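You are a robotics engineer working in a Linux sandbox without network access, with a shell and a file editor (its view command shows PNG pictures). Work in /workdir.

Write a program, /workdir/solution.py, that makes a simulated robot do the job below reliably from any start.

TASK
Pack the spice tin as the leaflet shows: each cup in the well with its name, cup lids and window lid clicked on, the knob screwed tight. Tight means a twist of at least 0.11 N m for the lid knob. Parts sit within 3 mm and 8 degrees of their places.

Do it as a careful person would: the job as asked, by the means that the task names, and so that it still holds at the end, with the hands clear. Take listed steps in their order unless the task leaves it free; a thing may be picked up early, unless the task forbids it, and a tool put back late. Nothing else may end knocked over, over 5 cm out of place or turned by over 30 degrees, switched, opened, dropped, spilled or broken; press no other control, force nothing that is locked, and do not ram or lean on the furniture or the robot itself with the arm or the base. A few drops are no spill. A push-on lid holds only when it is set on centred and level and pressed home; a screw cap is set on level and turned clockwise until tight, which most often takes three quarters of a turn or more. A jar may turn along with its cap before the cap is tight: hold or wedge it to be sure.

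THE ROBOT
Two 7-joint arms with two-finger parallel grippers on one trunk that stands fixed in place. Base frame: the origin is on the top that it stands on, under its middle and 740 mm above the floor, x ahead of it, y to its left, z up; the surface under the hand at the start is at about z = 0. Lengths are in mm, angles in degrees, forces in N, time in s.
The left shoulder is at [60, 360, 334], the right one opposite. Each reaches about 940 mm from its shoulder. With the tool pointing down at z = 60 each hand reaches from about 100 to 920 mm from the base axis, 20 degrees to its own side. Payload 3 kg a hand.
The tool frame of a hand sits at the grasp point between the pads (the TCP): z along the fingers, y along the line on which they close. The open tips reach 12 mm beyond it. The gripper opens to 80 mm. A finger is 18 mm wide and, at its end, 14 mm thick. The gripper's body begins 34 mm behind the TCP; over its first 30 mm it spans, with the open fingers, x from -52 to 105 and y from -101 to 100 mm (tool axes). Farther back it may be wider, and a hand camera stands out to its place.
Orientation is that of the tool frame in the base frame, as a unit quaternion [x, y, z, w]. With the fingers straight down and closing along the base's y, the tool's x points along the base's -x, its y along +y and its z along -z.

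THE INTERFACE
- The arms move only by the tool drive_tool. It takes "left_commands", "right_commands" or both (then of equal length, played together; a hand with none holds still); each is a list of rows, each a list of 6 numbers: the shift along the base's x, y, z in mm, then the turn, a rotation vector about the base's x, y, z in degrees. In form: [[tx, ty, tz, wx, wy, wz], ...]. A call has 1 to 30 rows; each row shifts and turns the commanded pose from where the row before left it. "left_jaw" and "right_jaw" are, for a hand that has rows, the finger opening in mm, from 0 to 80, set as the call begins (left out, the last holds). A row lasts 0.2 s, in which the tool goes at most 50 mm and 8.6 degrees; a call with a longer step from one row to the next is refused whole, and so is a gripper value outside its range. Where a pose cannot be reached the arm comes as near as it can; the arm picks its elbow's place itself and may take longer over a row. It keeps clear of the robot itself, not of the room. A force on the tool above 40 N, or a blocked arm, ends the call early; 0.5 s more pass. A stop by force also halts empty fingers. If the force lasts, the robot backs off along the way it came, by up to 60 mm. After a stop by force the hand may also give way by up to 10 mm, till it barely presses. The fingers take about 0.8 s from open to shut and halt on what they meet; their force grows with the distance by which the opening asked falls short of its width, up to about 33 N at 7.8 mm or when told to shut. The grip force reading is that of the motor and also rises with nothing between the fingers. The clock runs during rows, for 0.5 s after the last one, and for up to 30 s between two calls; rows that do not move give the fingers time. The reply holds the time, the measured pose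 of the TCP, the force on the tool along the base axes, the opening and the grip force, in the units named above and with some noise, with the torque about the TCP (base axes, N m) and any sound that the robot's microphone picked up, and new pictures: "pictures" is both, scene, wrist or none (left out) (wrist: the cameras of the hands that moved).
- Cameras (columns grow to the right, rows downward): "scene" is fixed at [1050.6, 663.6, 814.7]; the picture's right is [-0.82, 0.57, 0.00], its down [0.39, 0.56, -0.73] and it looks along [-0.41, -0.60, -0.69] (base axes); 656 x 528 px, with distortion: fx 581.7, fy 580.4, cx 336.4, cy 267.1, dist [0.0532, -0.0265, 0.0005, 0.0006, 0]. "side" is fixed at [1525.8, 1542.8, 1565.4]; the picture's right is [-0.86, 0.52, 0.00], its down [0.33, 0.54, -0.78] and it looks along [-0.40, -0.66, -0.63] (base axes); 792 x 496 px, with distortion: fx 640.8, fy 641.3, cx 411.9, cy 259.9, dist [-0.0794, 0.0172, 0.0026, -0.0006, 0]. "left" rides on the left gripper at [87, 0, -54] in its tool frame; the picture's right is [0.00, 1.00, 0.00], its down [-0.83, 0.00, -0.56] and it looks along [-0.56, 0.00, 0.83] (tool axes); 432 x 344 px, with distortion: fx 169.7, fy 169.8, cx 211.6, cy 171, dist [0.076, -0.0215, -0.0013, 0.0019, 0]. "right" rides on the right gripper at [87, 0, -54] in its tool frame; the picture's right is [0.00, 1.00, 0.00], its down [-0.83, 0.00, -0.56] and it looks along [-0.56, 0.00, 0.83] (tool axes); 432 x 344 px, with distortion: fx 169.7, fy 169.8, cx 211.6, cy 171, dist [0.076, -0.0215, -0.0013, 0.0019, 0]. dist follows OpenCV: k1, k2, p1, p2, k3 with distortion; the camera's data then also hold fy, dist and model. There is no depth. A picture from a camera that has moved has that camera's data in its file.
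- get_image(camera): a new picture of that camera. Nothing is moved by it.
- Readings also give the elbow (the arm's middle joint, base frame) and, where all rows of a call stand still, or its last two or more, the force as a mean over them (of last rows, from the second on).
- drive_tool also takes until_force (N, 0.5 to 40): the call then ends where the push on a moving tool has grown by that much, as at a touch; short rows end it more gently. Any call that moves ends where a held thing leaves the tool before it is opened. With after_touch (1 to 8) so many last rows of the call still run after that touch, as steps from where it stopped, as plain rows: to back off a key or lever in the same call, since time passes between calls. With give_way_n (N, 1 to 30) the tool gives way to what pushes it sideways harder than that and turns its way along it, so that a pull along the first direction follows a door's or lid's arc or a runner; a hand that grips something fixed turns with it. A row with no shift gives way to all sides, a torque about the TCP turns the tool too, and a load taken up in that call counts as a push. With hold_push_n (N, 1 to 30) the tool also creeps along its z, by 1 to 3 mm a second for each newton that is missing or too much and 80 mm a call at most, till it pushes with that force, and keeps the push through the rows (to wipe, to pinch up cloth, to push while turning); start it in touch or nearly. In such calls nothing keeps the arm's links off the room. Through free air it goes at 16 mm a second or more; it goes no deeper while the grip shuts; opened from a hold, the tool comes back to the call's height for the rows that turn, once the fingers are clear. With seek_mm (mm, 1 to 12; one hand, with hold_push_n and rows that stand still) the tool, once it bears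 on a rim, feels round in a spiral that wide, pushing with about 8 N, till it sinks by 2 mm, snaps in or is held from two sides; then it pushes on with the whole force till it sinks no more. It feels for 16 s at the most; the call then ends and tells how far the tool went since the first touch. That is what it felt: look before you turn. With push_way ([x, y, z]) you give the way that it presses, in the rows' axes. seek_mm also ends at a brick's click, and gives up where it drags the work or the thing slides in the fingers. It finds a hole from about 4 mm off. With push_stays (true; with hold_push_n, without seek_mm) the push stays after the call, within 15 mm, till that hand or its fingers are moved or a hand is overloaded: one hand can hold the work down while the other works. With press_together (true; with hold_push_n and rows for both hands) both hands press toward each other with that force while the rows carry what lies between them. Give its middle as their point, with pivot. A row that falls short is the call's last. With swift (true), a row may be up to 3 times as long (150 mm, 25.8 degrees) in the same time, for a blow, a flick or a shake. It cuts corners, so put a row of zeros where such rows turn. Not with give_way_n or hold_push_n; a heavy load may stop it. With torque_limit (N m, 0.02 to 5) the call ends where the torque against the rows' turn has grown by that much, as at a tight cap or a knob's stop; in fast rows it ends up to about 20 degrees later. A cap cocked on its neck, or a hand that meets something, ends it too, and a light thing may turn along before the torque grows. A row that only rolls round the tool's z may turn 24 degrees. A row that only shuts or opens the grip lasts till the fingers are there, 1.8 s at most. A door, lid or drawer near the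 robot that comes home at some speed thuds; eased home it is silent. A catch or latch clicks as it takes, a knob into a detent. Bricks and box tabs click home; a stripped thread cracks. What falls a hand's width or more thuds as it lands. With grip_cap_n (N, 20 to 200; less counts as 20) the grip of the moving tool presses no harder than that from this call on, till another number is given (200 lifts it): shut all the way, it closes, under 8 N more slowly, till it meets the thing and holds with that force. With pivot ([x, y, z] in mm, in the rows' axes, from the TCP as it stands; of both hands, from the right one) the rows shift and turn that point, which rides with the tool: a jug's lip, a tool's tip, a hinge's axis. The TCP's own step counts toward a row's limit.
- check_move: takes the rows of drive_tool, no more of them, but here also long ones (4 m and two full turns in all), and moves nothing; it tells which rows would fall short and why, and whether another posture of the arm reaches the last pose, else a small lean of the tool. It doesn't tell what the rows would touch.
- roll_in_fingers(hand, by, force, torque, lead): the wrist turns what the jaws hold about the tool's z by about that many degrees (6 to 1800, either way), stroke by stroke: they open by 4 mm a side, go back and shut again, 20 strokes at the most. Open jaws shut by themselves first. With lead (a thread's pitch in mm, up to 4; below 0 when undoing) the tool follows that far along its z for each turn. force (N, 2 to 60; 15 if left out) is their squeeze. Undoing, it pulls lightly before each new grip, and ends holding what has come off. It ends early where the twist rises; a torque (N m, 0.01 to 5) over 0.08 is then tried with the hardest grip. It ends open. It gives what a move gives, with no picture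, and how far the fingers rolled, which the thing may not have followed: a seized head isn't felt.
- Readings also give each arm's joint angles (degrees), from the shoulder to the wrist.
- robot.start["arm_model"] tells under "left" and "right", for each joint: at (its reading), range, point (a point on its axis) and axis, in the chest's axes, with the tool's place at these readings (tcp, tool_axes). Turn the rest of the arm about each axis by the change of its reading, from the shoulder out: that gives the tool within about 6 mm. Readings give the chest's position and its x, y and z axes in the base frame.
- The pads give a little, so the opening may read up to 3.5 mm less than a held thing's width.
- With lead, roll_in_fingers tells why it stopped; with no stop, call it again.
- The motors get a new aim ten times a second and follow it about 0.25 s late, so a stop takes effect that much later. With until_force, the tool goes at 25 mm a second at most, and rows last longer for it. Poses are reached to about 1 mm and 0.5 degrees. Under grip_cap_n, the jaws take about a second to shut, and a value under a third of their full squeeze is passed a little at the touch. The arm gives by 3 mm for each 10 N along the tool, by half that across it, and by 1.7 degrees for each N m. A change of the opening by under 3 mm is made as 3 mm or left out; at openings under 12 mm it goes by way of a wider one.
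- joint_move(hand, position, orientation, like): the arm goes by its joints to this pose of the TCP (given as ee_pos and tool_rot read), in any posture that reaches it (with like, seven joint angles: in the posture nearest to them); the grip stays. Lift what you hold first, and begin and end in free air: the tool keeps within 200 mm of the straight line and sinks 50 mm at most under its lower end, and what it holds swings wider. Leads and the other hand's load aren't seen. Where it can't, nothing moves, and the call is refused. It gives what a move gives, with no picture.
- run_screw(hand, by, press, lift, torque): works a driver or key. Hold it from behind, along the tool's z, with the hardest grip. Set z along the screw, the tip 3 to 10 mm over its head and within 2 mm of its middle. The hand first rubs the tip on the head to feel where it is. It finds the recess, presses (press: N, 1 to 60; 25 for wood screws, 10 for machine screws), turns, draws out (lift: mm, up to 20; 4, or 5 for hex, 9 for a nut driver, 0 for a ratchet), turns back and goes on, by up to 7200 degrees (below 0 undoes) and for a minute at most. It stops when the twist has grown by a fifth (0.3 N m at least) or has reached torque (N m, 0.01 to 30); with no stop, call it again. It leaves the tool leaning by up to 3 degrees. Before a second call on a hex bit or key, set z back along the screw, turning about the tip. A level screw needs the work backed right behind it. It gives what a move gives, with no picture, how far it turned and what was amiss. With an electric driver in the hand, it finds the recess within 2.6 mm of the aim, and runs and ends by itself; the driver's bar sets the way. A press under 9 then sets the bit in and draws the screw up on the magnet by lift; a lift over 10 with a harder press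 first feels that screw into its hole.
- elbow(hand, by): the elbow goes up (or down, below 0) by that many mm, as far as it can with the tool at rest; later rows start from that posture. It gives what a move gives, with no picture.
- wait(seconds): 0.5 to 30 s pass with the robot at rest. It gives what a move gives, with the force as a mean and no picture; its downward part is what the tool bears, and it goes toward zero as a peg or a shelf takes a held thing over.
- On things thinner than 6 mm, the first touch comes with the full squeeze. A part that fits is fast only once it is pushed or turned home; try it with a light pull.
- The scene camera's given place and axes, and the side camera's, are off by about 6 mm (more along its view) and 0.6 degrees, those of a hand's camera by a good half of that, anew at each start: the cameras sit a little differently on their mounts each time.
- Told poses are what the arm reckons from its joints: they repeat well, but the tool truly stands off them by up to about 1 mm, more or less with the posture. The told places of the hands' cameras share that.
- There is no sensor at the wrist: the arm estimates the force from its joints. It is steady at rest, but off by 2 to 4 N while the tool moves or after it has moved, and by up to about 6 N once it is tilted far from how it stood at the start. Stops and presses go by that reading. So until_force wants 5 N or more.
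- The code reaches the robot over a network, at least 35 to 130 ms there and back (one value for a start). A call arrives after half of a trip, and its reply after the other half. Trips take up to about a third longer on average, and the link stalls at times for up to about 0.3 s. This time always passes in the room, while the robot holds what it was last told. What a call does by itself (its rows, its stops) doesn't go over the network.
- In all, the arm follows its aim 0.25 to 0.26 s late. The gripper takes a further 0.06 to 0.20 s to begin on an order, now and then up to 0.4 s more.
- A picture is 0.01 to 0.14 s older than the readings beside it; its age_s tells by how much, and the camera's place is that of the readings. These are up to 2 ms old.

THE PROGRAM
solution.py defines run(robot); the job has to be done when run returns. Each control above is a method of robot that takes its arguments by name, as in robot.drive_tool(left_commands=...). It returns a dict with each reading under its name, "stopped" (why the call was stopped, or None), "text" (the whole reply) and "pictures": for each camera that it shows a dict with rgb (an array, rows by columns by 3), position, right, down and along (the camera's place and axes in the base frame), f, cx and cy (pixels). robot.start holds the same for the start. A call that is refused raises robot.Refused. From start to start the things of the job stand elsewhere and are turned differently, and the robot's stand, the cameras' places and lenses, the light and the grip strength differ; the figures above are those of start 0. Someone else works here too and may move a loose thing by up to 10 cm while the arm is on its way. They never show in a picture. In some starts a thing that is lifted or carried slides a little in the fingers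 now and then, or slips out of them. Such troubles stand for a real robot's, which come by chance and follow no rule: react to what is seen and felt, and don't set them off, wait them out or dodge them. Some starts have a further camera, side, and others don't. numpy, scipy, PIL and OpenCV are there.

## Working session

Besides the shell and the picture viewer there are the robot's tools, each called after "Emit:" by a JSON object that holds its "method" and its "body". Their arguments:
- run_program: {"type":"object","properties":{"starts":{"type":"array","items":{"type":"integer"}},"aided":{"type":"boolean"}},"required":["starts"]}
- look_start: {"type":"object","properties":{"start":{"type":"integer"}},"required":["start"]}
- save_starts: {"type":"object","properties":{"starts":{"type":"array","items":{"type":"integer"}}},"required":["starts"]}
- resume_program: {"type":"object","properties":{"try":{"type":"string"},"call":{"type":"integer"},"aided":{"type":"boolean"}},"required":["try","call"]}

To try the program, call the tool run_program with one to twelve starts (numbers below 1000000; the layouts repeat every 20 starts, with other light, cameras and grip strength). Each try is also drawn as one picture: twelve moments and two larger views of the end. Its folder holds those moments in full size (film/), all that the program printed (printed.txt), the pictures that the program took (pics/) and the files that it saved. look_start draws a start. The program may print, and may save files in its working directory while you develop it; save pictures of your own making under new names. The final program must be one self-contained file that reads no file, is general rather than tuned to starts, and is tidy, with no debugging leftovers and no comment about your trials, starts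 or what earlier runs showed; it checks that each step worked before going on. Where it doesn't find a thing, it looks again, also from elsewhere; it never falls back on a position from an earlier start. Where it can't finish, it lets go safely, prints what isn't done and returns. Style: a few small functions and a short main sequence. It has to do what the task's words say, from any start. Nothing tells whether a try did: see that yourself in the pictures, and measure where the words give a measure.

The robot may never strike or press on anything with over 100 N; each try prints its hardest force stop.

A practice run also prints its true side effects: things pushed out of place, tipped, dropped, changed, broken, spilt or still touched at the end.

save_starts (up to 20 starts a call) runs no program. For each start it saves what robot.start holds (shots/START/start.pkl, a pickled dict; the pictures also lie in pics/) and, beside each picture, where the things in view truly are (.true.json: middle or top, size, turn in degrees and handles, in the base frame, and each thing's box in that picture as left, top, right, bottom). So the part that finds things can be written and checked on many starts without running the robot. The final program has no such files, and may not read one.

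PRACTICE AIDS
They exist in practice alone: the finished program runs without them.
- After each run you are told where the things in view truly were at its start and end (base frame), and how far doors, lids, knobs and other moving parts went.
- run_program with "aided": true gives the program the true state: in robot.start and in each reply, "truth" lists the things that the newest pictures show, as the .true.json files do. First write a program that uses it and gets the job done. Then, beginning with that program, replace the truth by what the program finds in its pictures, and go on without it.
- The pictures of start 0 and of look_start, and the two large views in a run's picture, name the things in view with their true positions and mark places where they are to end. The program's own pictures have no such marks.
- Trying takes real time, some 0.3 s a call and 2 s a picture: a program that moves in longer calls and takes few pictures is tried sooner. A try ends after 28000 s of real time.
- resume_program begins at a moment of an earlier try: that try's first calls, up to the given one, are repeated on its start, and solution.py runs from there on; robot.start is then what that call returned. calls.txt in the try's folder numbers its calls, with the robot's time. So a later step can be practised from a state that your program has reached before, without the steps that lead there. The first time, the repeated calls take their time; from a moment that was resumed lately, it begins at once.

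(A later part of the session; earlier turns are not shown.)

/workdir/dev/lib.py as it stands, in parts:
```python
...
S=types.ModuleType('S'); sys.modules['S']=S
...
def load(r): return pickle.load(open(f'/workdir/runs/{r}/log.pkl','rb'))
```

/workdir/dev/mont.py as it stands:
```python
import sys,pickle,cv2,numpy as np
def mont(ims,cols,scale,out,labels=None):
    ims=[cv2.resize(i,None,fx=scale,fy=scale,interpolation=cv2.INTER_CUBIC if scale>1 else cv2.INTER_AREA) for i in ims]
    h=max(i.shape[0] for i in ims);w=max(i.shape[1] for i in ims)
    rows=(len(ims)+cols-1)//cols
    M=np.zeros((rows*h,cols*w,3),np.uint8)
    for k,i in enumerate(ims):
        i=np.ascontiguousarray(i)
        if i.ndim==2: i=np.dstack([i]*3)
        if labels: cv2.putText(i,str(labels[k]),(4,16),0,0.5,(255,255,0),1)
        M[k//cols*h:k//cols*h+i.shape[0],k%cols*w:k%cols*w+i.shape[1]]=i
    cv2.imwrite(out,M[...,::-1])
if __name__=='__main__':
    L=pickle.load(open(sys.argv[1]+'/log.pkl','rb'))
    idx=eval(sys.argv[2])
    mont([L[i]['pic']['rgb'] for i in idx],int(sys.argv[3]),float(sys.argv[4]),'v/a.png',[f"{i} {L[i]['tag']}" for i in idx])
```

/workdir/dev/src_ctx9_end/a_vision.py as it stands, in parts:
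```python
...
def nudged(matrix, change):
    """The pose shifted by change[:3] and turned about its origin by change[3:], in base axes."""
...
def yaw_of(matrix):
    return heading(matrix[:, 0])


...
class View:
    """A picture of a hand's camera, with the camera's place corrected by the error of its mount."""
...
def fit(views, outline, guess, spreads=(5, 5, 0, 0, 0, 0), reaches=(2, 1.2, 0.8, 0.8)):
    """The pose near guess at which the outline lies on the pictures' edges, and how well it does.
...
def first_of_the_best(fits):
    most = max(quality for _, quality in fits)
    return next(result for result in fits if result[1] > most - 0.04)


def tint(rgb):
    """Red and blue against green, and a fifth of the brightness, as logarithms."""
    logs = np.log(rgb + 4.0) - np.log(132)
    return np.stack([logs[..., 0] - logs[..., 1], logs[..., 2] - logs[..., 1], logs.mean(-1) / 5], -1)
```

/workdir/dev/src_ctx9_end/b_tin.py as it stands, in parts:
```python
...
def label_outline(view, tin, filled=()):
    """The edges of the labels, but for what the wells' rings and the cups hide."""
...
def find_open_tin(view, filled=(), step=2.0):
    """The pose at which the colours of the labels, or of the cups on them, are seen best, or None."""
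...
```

Emit:
{"method": "run_program", "body": {"starts": [90,91,92,93,94,95,96,97,98,99]}}

```text
start 90: the program ran to its end; ended at 1228 s after 668 calls; force stops 0; side effects: none; picture: runs/053_start90/film.png
truly, at the start (base frame, mm): spice tin middle [503.0, -88.0, 41.0], turned 86.0 degrees; turmeric cup middle [717.0, -480.0, 18.0], turned -173.0 degrees; chilli cup middle [630.0, -483.0, 18.0], turned 174.0 degrees; mint cup middle [695.0, -270.0, 18.0], turned 79.0 degrees; cumin cup middle [725.0, -75.0, 18.0], turned 90.0 degrees; salt cup middle [723.0, -191.0, 18.0], turned 82.0 degrees; mustard cup middle [648.0, -355.0, 18.0], turned -20.0 degrees; rock salt cup middle [516.0, -561.0, 18.0], turned -76.0 degrees; inner lid middle [479.0, -346.0, 10.0], turned 92.0 degrees; spice scoop middle [658.0, -134.0, 7.0], turned 75.0 degrees; spice scoop middle [657.0, 18.0, 7.0], turned 82.0 degrees; cup lid middle [727.0, 42.0, 10.0], turned 79.0 degrees; cup lid middle [718.0, 134.0, 10.0], turned 111.0 degrees; cup lid middle [693.0, 233.0, 10.0], turned 109.0 degrees; cup lid middle [696.0, 360.0, 10.0], turned -118.0 degrees; cup lid middle [531.0, 411.0, 10.0], turned 113.0 degrees
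truly, at the end (base frame, mm): spice tin middle [503.0, -89.0, 41.0], turned 87.0 degrees; turmeric cup middle [505.0, -89.0, 22.0], turned -157.0 degrees; chilli cup middle [507.0, -22.0, 22.0], turned -88.0 degrees; mint cup middle [448.0, -52.0, 22.0], turned -123.0 degrees; cumin cup middle [443.0, -119.0, 22.0], turned -115.0 degrees; salt cup middle [500.0, -156.0, 22.0], turned 125.0 degrees; mustard cup middle [559.0, -126.0, 22.0], turned -74.0 degrees; rock salt cup middle [563.0, -60.0, 22.0], turned -50.0 degrees; inner lid middle [504.0, -88.0, 68.0], turned 87.0 degrees; spice scoop middle [551.0, -91.0, 69.0], turned 86.0 degrees; spice scoop middle [457.0, -85.0, 69.0], turned 86.0 degrees; cup lid middle [505.0, -89.0, 44.0], turned 145.0 degrees; cup lid middle [507.0, -22.0, 44.0], turned -148.0 degrees; cup lid middle [448.0, -52.0, 44.0], turned -65.0 degrees; cup lid middle [500.0, -156.0, 44.0], turned 169.0 degrees; cup lid middle [559.0, -126.0, 44.0], turned 99.0 degrees
The tin is packed and the knob is tight.

start 91: the program ran to its end; ended at 1162 s after 651 calls; force stops 0; side effects: none; picture: runs/053_start91/film.png
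truly, at the start (base frame, mm): spice tin middle [502.0, -88.0, 41.0], turned 92.0 degrees; turmeric cup middle [712.0, -394.0, 18.0], turned -5.0 degrees; chilli cup middle [719.0, -610.0, 18.0], turned -122.0 degrees; mint cup middle [710.0, -307.0, 18.0], turned 111.0 degrees; cumin cup middle [678.0, -96.0, 18.0], turned 92.0 degrees; salt cup middle [708.0, -197.0, 18.0], turned 122.0 degrees; mustard cup middle [535.0, -504.0, 18.0], turned 8.0 degrees; rock salt cup middle [623.0, -524.0, 18.0], turned 8.0 degrees; inner lid middle [515.0, -323.0, 10.0], turned 87.0 degrees; spice scoop middle [648.0, -214.0, 7.0], turned 90.0 degrees; spice scoop middle [659.0, 90.0, 7.0], turned 93.0 degrees; cup lid middle [720.0, -2.0, 10.0], turned 88.0 degrees; cup lid middle [725.0, 91.0, 10.0], turned 90.0 degrees; cup lid middle [681.0, 232.0, 10.0], turned -148.0 degrees; cup lid middle [730.0, 411.0, 10.0], turned -88.0 degrees; cup lid middle [600.0, 339.0, 10.0], turned -76.0 degrees
truly, at the end (base frame, mm): spice tin middle [503.0, -88.0, 41.0], turned 92.0 degrees; turmeric cup middle [504.0, -89.0, 22.0], turned -71.0 degrees; chilli cup middle [499.0, -22.0, 22.0], turned -31.0 degrees; mint cup middle [443.0, -57.0, 22.0], turned -78.0 degrees; cumin cup middle [446.0, -123.0, 22.0], turned 123.0 degrees; salt cup middle [506.0, -155.0, 22.0], turned 172.0 degrees; mustard cup middle [562.0, -120.0, 22.0], turned -30.0 degrees; rock salt cup middle [560.0, -53.0, 22.0], turned 51.0 degrees; inner lid middle [503.0, -88.0, 68.0], turned 93.0 degrees; spice scoop middle [455.0, -91.0, 69.0], turned 94.0 degrees; spice scoop middle [551.0, -86.0, 69.0], turned 93.0 degrees; cup lid middle [504.0, -89.0, 44.0], turned 10.0 degrees; cup lid middle [446.0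, -123.0, 44.0], turned -18.0 degrees; cup lid middle [499.0, -22.0, 44.0], turned 154.0 degrees; cup lid middle [560.0, -53.0, 44.0], turned -36.0 degrees; cup lid middle [443.0, -57.0, 44.0], turned 92.0 degrees
Looking round, as the cup has gone astray.
The tin is packed and the knob is tight.

start 92: the program ran to its end; ended at 1188 s after 663 calls; force stops 0; side effects: none; picture: runs/053_start92/film.png
truly, at the start (base frame, mm): spice tin middle [501.0, -97.0, 41.0], turned -179.0 degrees; turmeric cup middle [704.0, -343.0, 18.0], turned 87.0 degrees; chilli cup middle [665.0, -518.0, 18.0], turned 45.0 degrees; mint cup middle [694.0, -272.0, 18.0], turned 1.0 degrees; cumin cup middle [714.0, -88.0, 18.0], turned -35.0 degrees; salt cup middle [718.0, -198.0, 18.0], turned -104.0 degrees; mustard cup middle [729.0, -424.0, 18.0], turned 174.0 degrees; rock salt cup middle [286.0, -433.0, 18.0], turned -89.0 degrees; inner lid middle [520.0, -335.0, 10.0], turned 90.0 degrees; spice scoop middle [644.0, -217.0, 7.0], turned 90.0 degrees; spice scoop middle [650.0, -51.0, 7.0], turned 89.0 degrees; cup lid middle [711.0, 5.0, 10.0], turned 86.0 degrees; cup lid middle [721.0, 78.0, 10.0], turned 95.0 degrees; cup lid middle [712.0, 157.0, 10.0], turned 83.0 degrees; cup lid middle [695.0, 251.0, 10.0], turned -153.0 degrees; cup lid middle [673.0, 363.0, 10.0], turned 31.0 degrees
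truly, at the end (base frame, mm): spice tin middle [501.0, -98.0, 41.0], turned -179.0 degrees; turmeric cup middle [502.0, -98.0, 22.0], turned 27.0 degrees; chilli cup middle [435.0, -99.0, 22.0], turned -144.0 degrees; mint cup middle [468.0, -155.0, 22.0], turned 31.0 degrees; cumin cup middle [536.0, -155.0, 22.0], turned -135.0 degrees; salt cup middle [568.0, -97.0, 22.0], turned -134.0 degrees; mustard cup middle [534.0, -40.0, 22.0], turned -144.0 degrees; rock salt cup middle [468.0, -41.0, 22.0], turned 63.0 degrees; inner lid middle [502.0, -98.0, 68.0], turned -180.0 degrees; spice scoop middle [503.0, -145.0, 69.0], turned -179.0 degrees; spice scoop middle [501.0, -50.0, 69.0], turned -179.0 degrees; cup lid middle [502.0, -98.0, 44.0], turned 36.0 degrees; cup lid middle [435.0, -99.0, 44.0], turned -44.0 degrees; cup lid middle [468.0, -155.0, 44.0], turned 3.0 degrees; cup lid middle [536.0, -155.0, 44.0], turned 178.0 degrees; cup lid middle [534.0, -40.0, 44.0], turned 111.0 degrees
The tin is packed and the knob is tight.

start 93: the program ran to its end; ended at 1103 s after 616 calls; force stops 0; side effects: none; picture: runs/053_start93/film.png
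truly, at the start (base frame, mm): spice tin middle [499.0, -89.0, 41.0], turned 98.0 degrees; turmeric cup middle [661.0, -333.0, 18.0], turned 82.0 degrees; chilli cup middle [719.0, -567.0, 18.0], turned -137.0 degrees; mint cup middle [721.0, -256.0, 18.0], turned 87.0 degrees; cumin cup middle [684.0, -81.0, 18.0], turned 80.0 degrees; salt cup middle [704.0, -173.0, 18.0], turned 92.0 degrees; mustard cup middle [695.0, -466.0, 18.0], turned -9.0 degrees; rock salt cup middle [547.0, -610.0, 18.0], turned -22.0 degrees; inner lid middle [477.0, -351.0, 10.0], turned 102.0 degrees; spice scoop middle [650.0, -232.0, 7.0], turned 92.0 degrees; spice scoop middle [648.0, 94.0, 7.0], turned 92.0 degrees; cup lid middle [706.0, 7.0, 10.0], turned 101.0 degrees; cup lid middle [709.0, 96.0, 10.0], turned 4.0 degrees; cup lid middle [700.0, 244.0, 10.0], turned -105.0 degrees; cup lid middle [598.0, 329.0, 10.0], turned -179.0 degrees; cup lid middle [713.0, 355.0, 10.0], turned 41.0 degrees
truly, at the end (base frame, mm): spice tin middle [499.0, -90.0, 41.0], turned 98.0 degrees; turmeric cup middle [500.0, -91.0, 22.0], turned 41.0 degrees; chilli cup middle [489.0, -25.0, 22.0], turned -40.0 degrees; mint cup middle [437.0, -64.0, 22.0], turned -165.0 degrees; cumin cup middle [447.0, -131.0, 22.0], turned 149.0 degrees; salt cup middle [508.0, -157.0, 22.0], turned 137.0 degrees; mustard cup middle [561.0, -115.0, 22.0], turned -40.0 degrees; rock salt cup middle [552.0, -49.0, 22.0], turned 27.0 degrees; inner lid middle [499.0, -90.0, 68.0], turned 98.0 degrees; spice scoop middle [546.0, -83.0, 69.0], turned 98.0 degrees; spice scoop middle [451.0, -96.0, 69.0], turned 98.0 degrees; cup lid middle [500.0, -91.0, 44.0], turned 119.0 degrees; cup lid middle [489.0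, -25.0, 44.0], turned 167.0 degrees; cup lid middle [437.0, -64.0, 44.0], turned 82.0 degrees; cup lid middle [552.0, -49.0, 44.0], turned -120.0 degrees; cup lid middle [561.0, -115.0, 44.0], turned 40.0 degrees
The tin is packed and the knob is tight.

start 94: the program ran to its end; ended at 1159 s after 651 calls; force stops 0; side effects: none; picture: runs/053_start94/film.png
truly, at the start (base frame, mm): spice tin middle [491.0, 2.0, 41.0], turned 87.0 degrees; turmeric cup middle [680.0, -237.0, 18.0], turned 64.0 degrees; chilli cup middle [562.0, -474.0, 18.0], turned -172.0 degrees; mint cup middle [710.0, -160.0, 18.0], turned 90.0 degrees; cumin cup middle [714.0, 5.0, 18.0], turned 107.0 degrees; salt cup middle [702.0, -79.0, 18.0], turned -7.0 degrees; mustard cup middle [714.0, -389.0, 18.0], turned -154.0 degrees; rock salt cup middle [408.0, -400.0, 18.0], turned -90.0 degrees; inner lid middle [520.0, -235.0, 10.0], turned 90.0 degrees; spice scoop middle [644.0, -117.0, 7.0], turned 90.0 degrees; spice scoop middle [652.0, 283.0, 7.0], turned -70.0 degrees; cup lid middle [706.0, 93.0, 10.0], turned 78.0 degrees; cup lid middle [699.0, 195.0, 10.0], turned -90.0 degrees; cup lid middle [575.0, 490.0, 10.0], turned 161.0 degrees; cup lid middle [711.0, 416.0, 10.0], turned 41.0 degrees; cup lid middle [429.0, 539.0, 10.0], turned -54.0 degrees
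truly, at the end (base frame, mm): spice tin middle [492.0, 2.0, 41.0], turned 87.0 degrees; turmeric cup middle [493.0, 1.0, 22.0], turned 60.0 degrees; chilli cup middle [497.0, 67.0, 22.0], turned -96.0 degrees; mint cup middle [436.0, 39.0, 22.0], turned -174.0 degrees; cumin cup middle [432.0, -28.0, 22.0], turned 157.0 degrees; salt cup middle [488.0, -65.0, 22.0], turned 34.0 degrees; mustard cup middle [548.0, -35.0, 22.0], turned 153.0 degrees; rock salt cup middle [552.0, 31.0, 22.0], turned -84.0 degrees; inner lid middle [493.0, 2.0, 68.0], turned 86.0 degrees; spice scoop middle [541.0, -1.0, 69.0], turned 86.0 degrees; spice scoop middle [445.0, 5.0, 69.0], turned 86.0 degrees; cup lid middle [493.0, 1.0, 44.0], turned 144.0 degrees; cup lid middle [497.0, 67.0, 44.0], turned 0.0 degrees; cup lid middle [548.0, -35.0, 44.0], turned 138.0 degrees; cup lid middle [488.0, -65.0, 44.0], turned -32.0 degrees; cup lid middle [552.0, 31.0, 44.0], turned -27.0 degrees
The tin is packed and the knob is tight.

start 95: the program ran to its end; ended at 1272 s after 697 calls; force stops 0; side effects: none; picture: runs/053_start95/film.png
truly, at the start (base frame, mm): spice tin middle [504.0, -101.0, 41.0], turned 93.0 degrees; turmeric cup middle [703.0, -330.0, 18.0], turned 88.0 degrees; chilli cup middle [677.0, -525.0, 18.0], turned -30.0 degrees; mint cup middle [712.0, -247.0, 18.0], turned 96.0 degrees; cumin cup middle [727.0, -87.0, 18.0], turned -157.0 degrees; salt cup middle [711.0, -172.0, 18.0], turned 89.0 degrees; mustard cup middle [696.0, -417.0, 18.0], turned -169.0 degrees; rock salt cup middle [540.0, -533.0, 18.0], turned -99.0 degrees; inner lid middle [497.0, -375.0, 10.0], turned 2.0 degrees; spice scoop middle [655.0, -201.0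, 7.0], turned 95.0 degrees; spice scoop middle [664.0, 23.0, 7.0], turned 94.0 degrees; cup lid middle [729.0, -5.0, 10.0], turned 82.0 degrees; cup lid middle [695.0, 140.0, 10.0], turned -112.0 degrees; cup lid middle [698.0, 243.0, 10.0], turned 41.0 degrees; cup lid middle [728.0, 332.0, 10.0], turned -82.0 degrees; cup lid middle [647.0, 456.0, 10.0], turned 165.0 degrees
truly, at the end (base frame, mm): spice tin middle [505.0, -101.0, 41.0], turned 93.0 degrees; turmeric cup middle [506.0, -101.0, 22.0], turned 29.0 degrees; chilli cup middle [501.0, -35.0, 22.0], turned 53.0 degrees; mint cup middle [446.0, -69.0, 22.0], turned -161.0 degrees; cumin cup middle [448.0, -136.0, 22.0], turned 16.0 degrees; salt cup middle [508.0, -167.0, 22.0], turned 149.0 degrees; mustard cup middle [564.0, -130.0, 22.0], turned 145.0 degrees; rock salt cup middle [561.0, -64.0, 22.0], turned -65.0 degrees; inner lid middle [505.0, -101.0, 68.0], turned 93.0 degrees; spice scoop middle [457.0, -103.0, 69.0], turned 93.0 degrees; spice scoop middle [552.0, -98.0, 69.0], turned 92.0 degrees; cup lid middle [561.0, -64.0, 44.0], turned 165.0 degrees; cup lid middle [448.0, -136.0, 44.0], turned 142.0 degrees; cup lid middle [501.0, -35.0, 44.0], turned -16.0 degrees; cup lid middle [446.0, -69.0, 44.0], turned 90.0 degrees; cup lid middle [564.0, -130.0, 44.0], turned 89.0 degrees
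The tin is packed and the knob is tight.

start 96: the program ran to its end; ended at 1131 s after 646 calls; force stops 0; side effects: none; picture: runs/053_start96/film.png
truly, at the start (base frame, mm): spice tin middle [520.0, -90.0, 41.0], turned 90.0 degrees; turmeric cup middle [741.0, -335.0, 18.0], turned -51.0 degrees; chilli cup middle [596.0, -609.0, 18.0], turned -16.0 degrees; mint cup middle [705.0, -254.0, 18.0], turned 88.0 degrees; cumin cup middle [707.0, -87.0, 18.0], turned 45.0 degrees; salt cup middle [720.0, -179.0, 18.0], turned 105.0 degrees; mustard cup middle [681.0, -428.0, 18.0], turned -49.0 degrees; rock salt cup middle [558.0, -503.0, 18.0], turned 68.0 degrees; inner lid middle [520.0, -335.0, 10.0], turned 90.0 degrees; spice scoop middle [649.0, -250.0, 7.0], turned 93.0 degrees; spice scoop middle [733.0, 362.0, 7.0], turned 114.0 degrees; cup lid middle [702.0, 5.0, 10.0], turned 91.0 degrees; cup lid middle [678.0, 79.0, 10.0], turned 17.0 degrees; cup lid middle [726.0, 154.0, 10.0], turned 89.0 degrees; cup lid middle [689.0, 242.0, 10.0], turned 147.0 degrees; cup lid middle [666.0, 363.0, 10.0], turned 90.0 degrees
truly, at the end (base frame, mm): spice tin middle [520.0, -91.0, 41.0], turned 90.0 degrees; turmeric cup middle [521.0, -90.0, 22.0], turned -11.0 degrees; chilli cup middle [520.0, -24.0, 22.0], turned 74.0 degrees; mint cup middle [463.0, -57.0, 22.0], turned -152.0 degrees; cumin cup middle [462.0, -125.0, 22.0], turned 104.0 degrees; salt cup middle [519.0, -158.0, 22.0], turned 165.0 degrees; mustard cup middle [577.0, -126.0, 22.0], turned -89.0 degrees; rock salt cup middle [578.0, -57.0, 22.0], turned 87.0 degrees; inner lid middle [521.0, -91.0, 68.0], turned 90.0 degrees; spice scoop middle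 [567.0, -92.0, 69.0], turned 90.0 degrees; spice scoop middle [473.0, -92.0, 69.0], turned 90.0 degrees; cup lid middle [521.0, -90.0, 44.0], turned 51.0 degrees; cup lid middle [520.0, -24.0, 44.0], turned 122.0 degrees; cup lid middle [463.0, -57.0, 44.0], turned -81.0 degrees; cup lid middle [462.0, -125.0, 44.0], turned 27.0 degrees; cup lid middle [578.0, -57.0, 44.0], turned 140.0 degrees
The tin is packed and the knob is tight.

start 97: the program ran to its end; ended at 1259 s after 701 calls; force stops 0; side effects: none; picture: runs/053_start97/film.png
truly, at the start (base frame, mm): spice tin middle [505.0, -92.0, 41.0], turned 83.0 degrees; turmeric cup middle [692.0, -353.0, 18.0], turned 80.0 degrees; chilli cup middle [520.0, -553.0, 18.0], turned 138.0 degrees; mint cup middle [742.0, -249.0, 18.0], turned 90.0 degrees; cumin cup middle [711.0, -92.0, 18.0], turned -116.0 degrees; salt cup middle [732.0, -171.0, 18.0], turned 85.0 degrees; mustard cup middle [610.0, -588.0, 18.0], turned 38.0 degrees; rock salt cup middle [683.0, -465.0, 18.0], turned -129.0 degrees; inner lid middle [520.0, -335.0, 10.0], turned 90.0 degrees; spice scoop middle [656.0, -251.0, 7.0], turned 101.0 degrees; spice scoop middle [663.0, 31.0, 7.0], turned 82.0 degrees; cup lid middle [728.0, 9.0, 10.0], turned 85.0 degrees; cup lid middle [717.0, 118.0, 10.0], turned 92.0 degrees; cup lid middle [527.0, 369.0, 10.0], turned 80.0 degrees; cup lid middle [719.0, 190.0, 10.0], turned -82.0 degrees; cup lid middle [388.0, 412.0, 10.0], turned 36.0 degrees
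truly, at the end (base frame, mm): spice tin middle [559.0, -109.0, 41.0], turned 82.0 degrees; turmeric cup middle [560.0, -109.0, 22.0], turned 87.0 degrees; chilli cup middle [569.0, -42.0, 22.0], turned -140.0 degrees; mint cup middle [506.0, -67.0, 22.0], turned -112.0 degrees; cumin cup middle [497.0, -134.0, 22.0], turned 57.0 degrees; salt cup middle [550.0, -175.0, 22.0], turned 33.0 degrees; mustard cup middle [612.0, -150.0, 22.0], turned 1.0 degrees; rock salt cup middle [621.0, -83.0, 22.0], turned -117.0 degrees; inner lid middle [559.0, -108.0, 68.0], turned 82.0 degrees; spice scoop middle [513.0, -101.0, 69.0], turned 83.0 degrees; spice scoop middle [606.0, -116.0, 69.0], turned 82.0 degrees; cup lid middle [621.0, -83.0, 44.0], turned -144.0 degrees; cup lid middle [569.0, -42.0, 44.0], turned -170.0 degrees; cup lid middle [497.0, -134.0, 44.0], turned -58.0 degrees; cup lid middle [506.0, -67.0, 44.0], turned 90.0 degrees; cup lid middle [550.0, -175.0, 44.0], turned -52.0 degrees
Looking round, as the cup has gone astray.
Looking round, as the scoop has gone astray.
The tin is packed and the knob is tight.

start 98: the program ran to its end; ended at 1183 s after 667 calls; force stops 0; side effects: none; picture: runs/053_start98/film.png
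truly, at the start (base frame, mm): spice tin middle [513.0, -97.0, 41.0], turned 93.0 degrees; turmeric cup middle [697.0, -346.0, 18.0], turned 49.0 degrees; chilli cup middle [677.0, -534.0, 18.0], turned 73.0 degrees; mint cup middle [722.0, -254.0, 18.0], turned 43.0 degrees; cumin cup middle [673.0, -99.0, 18.0], turned 100.0 degrees; salt cup middle [710.0, -175.0, 18.0], turned 90.0 degrees; mustard cup middle [585.0, -547.0, 18.0], turned -150.0 degrees; rock salt cup middle [412.0, -551.0, 18.0], turned 52.0 degrees; inner lid middle [513.0, -335.0, 10.0], turned 89.0 degrees; spice scoop middle [648.0, -191.0, 7.0], turned 95.0 degrees; spice scoop middle [657.0, 145.0, 7.0], turned 95.0 degrees; cup lid middle [739.0, 8.0, 10.0], turned -157.0 degrees; cup lid middle [720.0, 111.0, 10.0], turned 92.0 degrees; cup lid middle [672.0, 241.0, 10.0], turned -176.0 degrees; cup lid middle [705.0, 331.0, 10.0], turned -73.0 degrees; cup lid middle [588.0, 480.0, 10.0], turned -16.0 degrees
truly, at the end (base frame, mm): spice tin middle [514.0, -98.0, 41.0], turned 93.0 degrees; turmeric cup middle [516.0, -98.0, 22.0], turned 2.0 degrees; chilli cup middle [509.0, -33.0, 22.0], turned 155.0 degrees; mint cup middle [454.0, -70.0, 22.0], turned 146.0 degrees; cumin cup middle [458.0, -134.0, 22.0], turned -76.0 degrees; salt cup middle [518.0, -165.0, 22.0], turned 62.0 degrees; mustard cup middle [574.0, -128.0, 22.0], turned -177.0 degrees; rock salt cup middle [571.0, -62.0, 22.0], turned 95.0 degrees; inner lid middle [514.0, -99.0, 68.0], turned 94.0 degrees; spice scoop middle [562.0, -95.0, 69.0], turned 94.0 degrees; spice scoop middle [467.0, -103.0, 69.0], turned 94.0 degrees; cup lid middle [574.0, -128.0, 44.0], turned -134.0 degrees; cup lid middle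 [516.0, -98.0, 44.0], turned 105.0 degrees; cup lid middle [509.0, -33.0, 44.0], turned 124.0 degrees; cup lid middle [458.0, -134.0, 44.0], turned 160.0 degrees; cup lid middle [571.0, -62.0, 44.0], turned 41.0 degrees
Looking round, as the cup has gone astray.
Looking round, as the cup lid has gone astray.
The tin is packed and the knob is tight.

start 99: the program ran to its end; ended at 143 s after 67 calls; force stops 0; side effects: none; picture: runs/053_start99/film.png
truly, at the start (base frame, mm): spice tin middle [506.0, -41.0, 41.0], turned 96.0 degrees; turmeric cup middle [733.0, -280.0, 18.0], turned 91.0 degrees; chilli cup middle [598.0, -491.0, 18.0], turned -24.0 degrees; mint cup middle [722.0, -209.0, 18.0], turned 88.0 degrees; cumin cup middle [702.0, -3.0, 18.0], turned 143.0 degrees; salt cup middle [703.0, -90.0, 18.0], turned 87.0 degrees; mustard cup middle [718.0, -394.0, 18.0], turned -11.0 degrees; rock salt cup middle [382.0, -543.0, 18.0], turned 94.0 degrees; inner lid middle [520.0, -285.0, 10.0], turned 90.0 degrees; spice scoop middle [629.0, -418.0, 7.0], turned 4.0 degrees; spice scoop middle [644.0, 87.0, 7.0], turned 90.0 degrees; cup lid middle [622.0, 379.0, 10.0], turned -114.0 degrees; cup lid middle [696.0, 95.0, 10.0], turned 93.0 degrees; cup lid middle [681.0, 186.0, 10.0], turned -178.0 degrees; cup lid middle [339.0, 267.0, 10.0], turned 96.0 degrees; cup lid middle [740.0, 387.0, 10.0], turned -167.0 degrees
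truly, at the end (base frame, mm): spice tin middle [506.0, -41.0, 41.0], turned 96.0 degrees; turmeric cup middle [733.0, -280.0, 18.0], turned 91.0 degrees; chilli cup middle [598.0, -491.0, 18.0], turned -24.0 degrees; mint cup middle [722.0, -209.0, 18.0], turned 88.0 degrees; cumin cup middle [702.0, -3.0, 18.0], turned 143.0 degrees; salt cup middle [703.0, -90.0, 18.0], turned 87.0 degrees; mustard cup middle [718.0, -394.0, 18.0], turned -11.0 degrees; rock salt cup middle [382.0, -543.0, 18.0], turned 94.0 degrees; inner lid middle [520.0, -285.0, 10.0], turned 90.0 degrees; spice scoop middle [629.0, -418.0, 7.0], turned 4.0 degrees; spice scoop middle [644.0, 87.0, 7.0], turned 90.0 degrees; cup lid middle [622.0, 379.0, 10.0], turned -114.0 degrees; cup lid middle [696.0, 95.0, 10.0], turned 93.0 degrees; cup lid middle [681.0, 186.0, 10.0], turned -178.0 degrees; cup lid middle [339.0, 267.0, 10.0], turned 96.0 degrees; cup lid middle [740.0, 387.0, 10.0], turned -167.0 degrees
Stopped: the right camera could not be trued up on the tin's labels.
Not done: turmeric, chilli, mint, cumin, salt, mustard, rock salt, turmeric lid, chilli lid, mint lid, cumin lid, salt lid, mustard lid, rock salt lid, inner lid, first scoop, second scoop, window lid, knob
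```

```bash
cd /workdir && ls runs/053_start99 runs/053_start99/pics | head -100; cat runs/053_start99/calls.txt | cut -c1-150 | head -70; cat dev/lib.py; cat dev/strip.py
```

```text
runs/053_start99:
calls.txt
film
film.png
pics
printed.txt
solution.py

runs/053_start99/pics:
000_left.json
000_left.png
000_right.json
000_right.png
000_scene.json
000_scene.png
000_side.json
000_side.png
004_left.json
004_left.png
007_left.json
007_left.png
010_left.json
010_left.png
012_left.json
012_left.png
015_left.json
015_left.png
018_left.json
018_left.png
024_left.json
024_left.png
027_left.json
027_left.png
029_left.json
029_left.png
032_left.json
032_left.png
034_left.json
034_left.png
038_right.json
038_right.png
041_right.json
041_right.png
043_right.json
043_right.png
046_right.json
046_right.png
048_right.json
048_right.png
052_right.json
052_right.png
054_right.json
054_right.png
057_right.json
057_right.png
059_right.json
059_right.png
062_right.json
062_right.png
064_right.json
064_right.png
070_right.json
070_right.png
072_right.json
072_right.png
075_right.json
075_right.png
077_right.json
077_right.png
080_right.json
080_right.png
082_right.json
082_right.png
1 2.4 s drive_tool
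2 5.4 s drive_tool
3 5.5 s get_image
4 7.3 s drive_tool
5 10.1 s drive_tool
6 10.1 s get_image
7 13.4 s drive_tool
8 13.4 s get_image
9 16.6 s drive_tool
10 16.7 s get_image
11 19.9 s drive_tool
12 20.0 s get_image
13 21.1 s elbow
14 24.2 s drive_tool
15 24.3 s get_image
16 29.5 s elbow
17 36.0 s drive_tool
18 37.0 s drive_tool
19 37.1 s get_image
20 41.2 s drive_tool
21 41.3 s get_image
22 45.9 s drive_tool
23 45.9 s get_image
24 50.7 s drive_tool
25 50.8 s get_image
26 55.1 s drive_tool
27 55.2 s get_image
28 59.3 s drive_tool
29 62.9 s drive_tool
30 63.0 s get_image
31 66.2 s drive_tool
32 66.2 s get_image
33 69.4 s drive_tool
34 69.5 s get_image
35 72.7 s drive_tool
36 72.8 s get_image
37 76.0 s drive_tool
38 76.0 s get_image
39 85.8 s drive_tool
40 86.6 s drive_tool
41 86.7 s get_image
42 90.3 s drive_tool
43 90.3 s get_image
44 93.5 s drive_tool
45 93.6 s get_image
46 96.8 s drive_tool
47 96.9 s get_image
48 100.1 s drive_tool
49 100.2 s get_image
50 103.3 s drive_tool
51 103.4 s get_image
52 108.0 s elbow
53 114.6 s drive_tool
54 115.4 s drive_tool
55 115.4 s get_image
56 119.2 s drive_tool
57 119.3 s get_image
58 122.5 s drive_tool
59 122.5 s get_image
60 125.7 s drive_tool
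61 125.8 s get_image
62 129.0 s drive_tool
63 129.1 s get_image
64 132.2 s drive_tool
65 132.3 s get_image
66 137.0 s elbow
67 143.3 s drive_tool
import pickle,sys,glob,time,types
sys.path.insert(0,'/workdir/dev')
import numpy as np, cv2
from mont import mont
np.set_printoptions(suppress=True,linewidth=170,precision=2)
S=types.ModuleType('S'); sys.modules['S']=S
exec(compile(''.join(open(f).read() for f in sorted(glob.glob('/workdir/src/*.py'))),'main','exec'),S.__dict__)
def toolpose(st,h):
    T=np.eye(4); T[:3,:3]=S.Rotation.from_quat(st[h+'_tool_rot']).as_matrix(); T[:3,3]=st[h+'_ee_pos']; return T
def view(l,mount=np.zeros(6)):
    return S.View(l['pic'],toolpose(l['state'],l['cam']),l['state'][l['cam']+'_opening'],mount)
def draw(v,items,scale=3,crop=None,mask=False):
    im=v.rgb.copy()
    if mask: im[v.free==0]*=0.6
    im=cv2.resize(np.clip(im*1.2,0,255).astype(np.uint8),None,fx=scale,fy=scale,interpolation=cv2.INTER_CUBIC)
    U=[]
    for o,T in items:
        o,P,N=S.in_sight(v,o,T)
        for u in (v.project(P)+0.5)*scale-0.5: cv2.circle(im,(int(round(u[0])),int(round(u[1]))),0 if scale<3 else 1,(0,255,0),-1); U.append(u)
    if crop:
        c=((np.max(U,0)+np.min(U,0))/2).astype(int); im=cv2.getRectSubPix(im,(crop,crop),tuple(map(float,c)))
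    return im
S.trace=lambda *a:None
def load(r): return pickle.load(open(f'/workdir/runs/{r}/log.pkl','rb'))
import glob,cv2,sys,numpy as np
run,a,b=sys.argv[1],int(sys.argv[2]),int(sys.argv[3])
fs=[f for f in sorted(glob.glob(f'/workdir/runs/{run}/pics/*.png'),key=lambda f:int(f.split('/')[-1].split('_')[0])) if not f.split('/')[-1].startswith('000')]
ims=[]
for f in fs[a:b]:
    im=cv2.resize(cv2.imread(f)[:300],(160,112),interpolation=cv2.INTER_AREA); cv2.putText(im,f.split('/')[-1][:5],(2,12),0,0.45,(0,255,255),1); ims.append(im)
while len(ims)%10: ims.append(0*ims[0])
cv2.imwrite(sys.argv[4],np.vstack([np.hstack(ims[i:i+10]) for i in range(0,len(ims),10)]))
```

```bash
cd /workdir && cat runs/053_start99/pics/038_right.json; cat dev/mont.py; python3 - <<'E'
import cv2,glob,numpy as np
fs=sorted(glob.glob('runs/053_start99/pics/*_right.png'))[1:]
fs=sorted(glob.glob('runs/053_start99/pics/*_left.png'))[2:5]+fs[:9]
ims=[]
for f in fs:
    im=cv2.imread(f); cv2.putText(im,f.split('/')[-1],(2,14),0,0.5,(0,255,255),1); ims.append(im)
cv2.imwrite('/tmp/x.png',np.vstack([np.hstack(ims[i:i+4]) for i in range(0,12,4)]))
E
```

```text
{"position": [476.9, 2.6, 187.2], "right": [0.8195, 0.5731, -0.0028], "down": [0.4734, -0.6742, 0.5669], "along": [0.323, -0.4659, -0.8238], "f": 169.7, "cx": 211.6, "cy": 171.0, "fy": 169.8, "dist": [0.076, -0.0215, -0.0013, 0.0019, 0], "model": "radial", "age_s": 0.108}import sys,pickle,cv2,numpy as np
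def mont(ims,cols,scale,out,labels=None):
    ims=[cv2.resize(i,None,fx=scale,fy=scale,interpolation=cv2.INTER_CUBIC if scale>1 else cv2.INTER_AREA) for i in ims]
    h=max(i.shape[0] for i in ims);w=max(i.shape[1] for i in ims)
    rows=(len(ims)+cols-1)//cols
    M=np.zeros((rows*h,cols*w,3),np.uint8)
    for k,i in enumerate(ims):
        i=np.ascontiguousarray(i)
        if i.ndim==2: i=np.dstack([i]*3)
        if labels: cv2.putText(i,str(labels[k]),(4,16),0,0.5,(255,255,0),1)
        M[k//cols*h:k//cols*h+i.shape[0],k%cols*w:k%cols*w+i.shape[1]]=i
    cv2.imwrite(out,M[...,::-1])
if __name__=='__main__':
    L=pickle.load(open(sys.argv[1]+'/log.pkl','rb'))
    idx=eval(sys.argv[2])
    mont([L[i]['pic']['rgb'] for i in idx],int(sys.argv[3]),float(sys.argv[4]),'v/a.png',[f"{i} {L[i]['tag']}" for i in idx])
```

View /tmp/x.png

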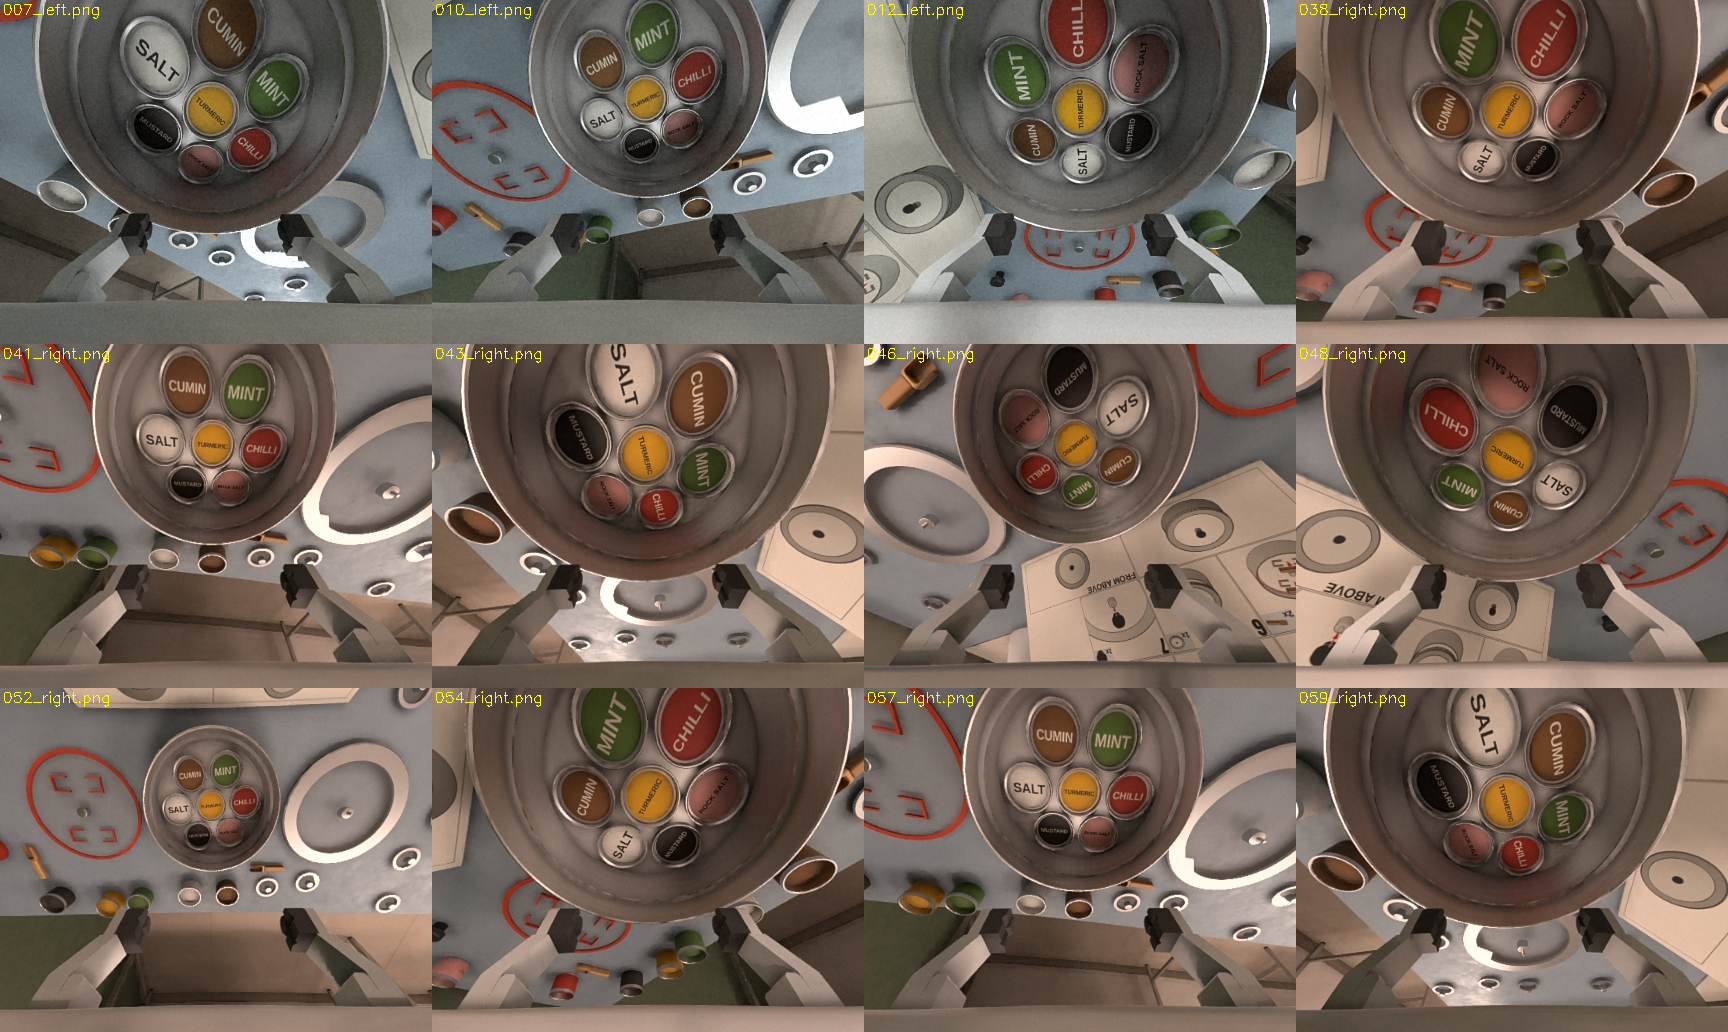

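```bash
cd /workdir && cat >> dev/lib.py <<'E'
import json
_R=np.array([[0,1,0],[-0.83,0,-0.56],[-0.56,0,0.83]]).T; _R=S.Rotation.from_matrix(_R).as_matrix()
def pic_view(f,opening=80,mount=np.zeros(6),balance=np.ones(3)):
    """View from a run's pics/ file (tool pose rebuilt from the camera's)."""
    p=json.load(open(f[:-4]+'.json')); p={k:(np.array(v) if isinstance(v,list) else v) for k,v in p.items()}
    p['rgb']=cv2.imread(f)[...,::-1]*balance
    C=S.Rotation.from_matrix(np.array([p['right'],p['down'],p['along']]).T).as_matrix()
    T=np.eye(4); T[:3,:3]=C@_R.T; T[:3,3]=p['position']-T[:3,:3]@[87,0,-54]
    return S.View(p,T,opening,mount)
def pics(run,cam):
    return sorted(glob.glob(f'/workdir/runs/{run}/pics/*_{cam}.png'),key=lambda f:int(f.split('/')[-1].split('_')[0]))[1:]
E
cat > dev/t99.py <<'E'
from lib import *
for cam,sl in (('left',slice(1,6)),('right',slice(0,17))):
  for f in pics('053_start99',cam)[sl]:
    v=pic_view(f)
    tin=S.find_open_tin(v)
    if tin is None: print(f[-14:],None); continue
    ray=(v.eye-tin[:3,3])/v.eye[2]
    g=[S.nudged(tin,ray*r) for r in (0,-4.5,4.5,-9,9)]
    fits=[S.fit([v],S.label_outline(v,tin),x,(5,5,4,0,0,4),(2,1.5,1,1)) for x in g]
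    print(f[-14:],tin[:2,3],round(S.yaw_of(tin)),[round(q,2) for _,q in fits],S.first_of_the_best(fits)[0][:3,3],round(v.grain,2))
E
python3 dev/t99.py
```

```text
s/007_left.png [504.21 -43.96] 96 [np.float64(0.6), np.float64(0.9), np.float64(0.53), np.float64(0.9), np.float64(0.48)] [504.8  -40.84  -7.11] 2.6
s/010_left.png [505.49 -39.03] 96 [np.float64(0.69), np.float64(0.92), np.float64(0.71), np.float64(0.92), np.float64(0.61)] [506.37 -39.38  -7.21] 2.52
s/012_left.png [507.73 -41.18] 96 [np.float64(0.6), np.float64(0.93), np.float64(0.63), np.float64(0.93), np.float64(0.59)] [508.62 -41.25  -6.73] 2.67
s/015_left.png [509.87 -43.13] 96 [np.float64(0.61), np.float64(0.92), np.float64(0.64), np.float64(0.92), np.float64(0.61)] [508.26 -43.41  -6.52] 2.5
s/018_left.png [507.18 -45.24] 96 [np.float64(0.56), np.float64(0.84), np.float64(0.56), np.float64(0.84), np.float64(0.53)] [505.64 -44.06  -7.17] 2.77
/038_right.png [504.16 -41.31] 93 [np.float64(0.5), np.float64(0.55), np.float64(0.54), np.float64(0.55), np.float64(0.57)] [505.65 -41.93  -1.02] 1.9
/041_right.png [503.36 -44.75] 93 [np.float64(0.66), np.float64(0.54), np.float64(0.64), np.float64(0.55), np.float64(0.65)] [503.68 -43.6    4.71] 1.86
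/043_right.png [506.54 -41.67] 102 [np.float64(0.5), np.float64(0.49), np.float64(0.56), np.float64(0.5), np.float64(0.57)] [505.42 -43.38   6.58] 1.92
/046_right.png [501.61 -50.93] 87 [np.float64(0.35), np.float64(0.36), np.float64(0.33), np.float64(0.37), np.float64(0.36)] [501.36 -49.99  -6.3 ] 1.9
/048_right.png [499.1 -51.1] 87 [np.float64(0.37), np.float64(0.32), np.float64(0.33), np.float64(0.35), np.float64(0.38)] [500.42 -49.97   3.4 ] 1.73
/052_right.png [503.14 -45.98] 93 [np.float64(0.71), np.float64(0.84), np.float64(0.57), np.float64(0.83), np.float64(0.52)] [505.2  -43.43  -2.67] 1.6
/054_right.png [502.98 -42.39] 93 [np.float64(0.55), np.float64(0.56), np.float64(0.59), np.float64(0.55), np.float64(0.55)] [503.75 -42.04   3.67] 1.88
/057_right.png [502.64 -44.12] 93 [np.float64(0.63), np.float64(0.52), np.float64(0.57), np.float64(0.5), np.float64(0.57)] [503.71 -43.85   4.37] 1.84
/059_right.png [504.54 -43.14] 90 [np.float64(0.51), np.float64(0.5), np.float64(0.47), np.float64(0.48), np.float64(0.49)] [504.92 -42.6    1.38] 1.85
/062_right.png [503.55 -48.92] 87 [np.float64(0.37), np.float64(0.38), np.float64(0.39), np.float64(0.4), np.float64(0.39)] [504.3  -47.83   0.11] 2.02
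/064_right.png [500.43 -51.26] 87 [np.float64(0.34), np.float64(0.34), np.float64(0.37), np.float64(0.33), np.float64(0.36)] [500.34 -49.9    2.37] 1.8
/070_right.png [502.01 -44.67] 93 [np.float64(0.93), np.float64(0.93), np.float64(0.67), np.float64(0.93), np.float64(0.64)] [505.3  -43.4   -2.99] 1.56
/072_right.png [503.78 -40.61] 93 [np.float64(0.49), np.float64(0.93), np.float64(0.51), np.float64(0.93), np.float64(0.59)] [506.32 -39.78  -2.07] 1.87
/075_right.png [502.65 -44.46] 93 [np.float64(0.61), np.float64(0.54), np.float64(0.59), np.float64(0.55), np.float64(0.62)] [503.79 -43.6    4.2 ] 1.78
/077_right.png [504.94 -42.94] 90 [np.float64(0.49), np.float64(0.49), np.float64(0.47), np.float64(0.51), np.float64(0.47)] [505.57 -42.63   2.83] 1.8
/080_right.png [503.19 -47.41] 87 [np.float64(0.37), np.float64(0.4), np.float64(0.38), np.float64(0.41), np.float64(0.36)] [502.45 -46.24  -0.25] 1.99
/082_right.png [498.7  -51.77] 87 [np.float64(0.36), np.float64(0.33), np.float64(0.35), np.float64(0.32), np.float64(0.31)] [500.29 -49.83   2.96] 1.72
```

```bash
cd /workdir && ls shots | tr '\n' ' '; ls runs | tr '\n' ' ' | tail -c 1500; cat > dev/cast.py <<'E'
from lib import *
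import os
seen={}
for r in sorted(os.listdir('/workdir/runs')):
    if 'start' not in r: continue
    seen[r.split('start')[1]]=r
rows=[]
for s,r in seen.items():
    for cam in ('left','right'):
        f=f'/workdir/runs/{r}/pics/000_{cam}.png'
        if not os.path.exists(f): continue
        im=cv2.imread(f)[...,::-1].astype(np.float32)
        t=np.median(S.tint(im[-25:,100:330]).reshape(-1,3),0)
        rows.append((r,cam,t))
T=np.array([t for *_,t in rows])
print(len(T),T.mean(0),T.std(0),T.min(0),T.max(0))
for i in np.argsort(T[:,0]-T[:,1])[[0,1,2,3,-4,-3,-2,-1]]: print(rows[i])
E
python3 dev/cast.py
```

```text
0 1 10 11 12 13 14 15 16 17 18 19 2 3 4 5 6 7 8 9 002_start0 003_start0 004_start0 005_start0 006_start0 007_start0 008_start0 009_start0 010_start0 011_start0 012_start0 013_start20 013_start21 013_start22 013_start23 013_start24 013_start25 013_start26 013_start27 013_start28 013_start29 014_start22 015_start30 016_start31 016_start32 017_start32 018_start31 018_start32 018_start33 019_start32 019_start33 020_start31 021_start31 022_start34 022_start35 022_start36 022_start37 022_start38 022_start39 023_start36 024_start34 025_start40 025_start41 025_start42 025_start43 025_start44 025_start45 026_start45 027_start43 028_start45 029_start45 030_start44 031_start44 032_start44 033_start44 034_start44 035_start44 036_start44 037_start44 038_start44 039_start44 040_start46 040_start47 040_start48 040_start49 040_start50 040_start51 040_start52 040_start53 041_start46 042_start46 043_start46 044_start54 044_start55 045_start54 045_start55 046_start54 046_start55 047_start56 047_start57 048_start56 049_start59 049_start60 049_start63 049_start65 049_start66 049_start70 049_start72 049_start76 050_start61 050_start62 050_start64 050_start67 050_start68 050_start69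 050_start71 050_start73 051_start80 051_start81 051_start82 051_start83 051_start84 051_start85 051_start86 051_start87 051_start88 051_start89 052_start82 053_start90 053_start91 053_start92 053_start93 053_start94 053_start95 053_start96 053_start97 053_start98 053_start99 56 [ 0.02 -0.04 -0.02] [0.03 0.04 0.03] [-0.04 -0.13 -0.07] [0.16 0.09 0.05]
('050_start73', 'right', array([-0.01,  0.09, -0.01]))
('053_start95', 'right', array([-0.04,  0.01, -0.01]))
('050_start69', 'right', array([-0.03,  0.  , -0.01]))
('053_start91', 'right', array([-0.03,  0.  , -0.05]))
('050_start73', 'left', array([ 0.06, -0.09,  0.  ]))
('051_start83', 'right', array([ 0.08, -0.08,  0.03]))
('053_start90', 'left', array([ 0.08, -0.1 , -0.02]))
('053_start99', 'right', array([ 0.16, -0.13, -0.04]))
```

Emit:
{"method": "save_starts", "body": {"starts": [1000,1001,1002,1003,1004,1005,1006,1007,1008,1009,1010,1011,1012,1013,1014,1015,1016,1017,1018,1019]}}

```text
shots/1000: start.pkl, pics/000_scene.true.json, pics/000_right.true.json, pics/000_left.true.json, pics/000_side.true.json
shots/1001: start.pkl, pics/000_scene.true.json, pics/000_right.true.json, pics/000_left.true.json, pics/000_side.true.json
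shots/1002: start.pkl, pics/000_scene.true.json, pics/000_right.true.json, pics/000_left.true.json, pics/000_side.true.json
shots/1003: start.pkl, pics/000_scene.true.json, pics/000_right.true.json, pics/000_left.true.json, pics/000_side.true.json
shots/1004: start.pkl, pics/000_scene.true.json, pics/000_right.true.json, pics/000_left.true.json, pics/000_side.true.json
shots/1005: start.pkl, pics/000_scene.true.json, pics/000_right.true.json, pics/000_left.true.json, pics/000_side.true.json
shots/1006: start.pkl, pics/000_scene.true.json, pics/000_right.true.json, pics/000_left.true.json, pics/000_side.true.json
shots/1007: start.pkl, pics/000_scene.true.json, pics/000_right.true.json, pics/000_left.true.json, pics/000_side.true.json
shots/1008: start.pkl, pics/000_scene.true.json, pics/000_right.true.json, pics/000_left.true.json, pics/000_side.true.json
shots/1009: start.pkl, pics/000_scene.true.json, pics/000_right.true.json, pics/000_left.true.json, pics/000_side.true.json
shots/1010: start.pkl, pics/000_scene.true.json, pics/000_right.true.json, pics/000_left.true.json, pics/000_side.true.json
shots/1011: start.pkl, pics/000_scene.true.json, pics/000_right.true.json, pics/000_left.true.json, pics/000_side.true.json
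shots/1012: start.pkl, pics/000_scene.true.json, pics/000_right.true.json, pics/000_left.true.json, pics/000_side.true.json
shots/1013: start.pkl, pics/000_scene.true.json, pics/000_right.true.json, pics/000_left.true.json, pics/000_side.true.json
shots/1014: start.pkl, pics/000_scene.true.json, pics/000_right.true.json, pics/000_left.true.json, pics/000_side.true.json
shots/1015: start.pkl, pics/000_scene.true.json, pics/000_right.true.json, pics/000_left.true.json, pics/000_side.true.json
shots/1016: start.pkl, pics/000_scene.true.json, pics/000_right.true.json, pics/000_left.true.json, pics/000_side.true.json
shots/1017: start.pkl, pics/000_scene.true.json, pics/000_right.true.json, pics/000_left.true.json, pics/000_side.true.json
shots/1018: start.pkl, pics/000_scene.true.json, pics/000_right.true.json, pics/000_left.true.json, pics/000_side.true.json
shots/1019: start.pkl, pics/000_scene.true.json, pics/000_right.true.json, pics/000_left.true.json, pics/000_side.true.json
```

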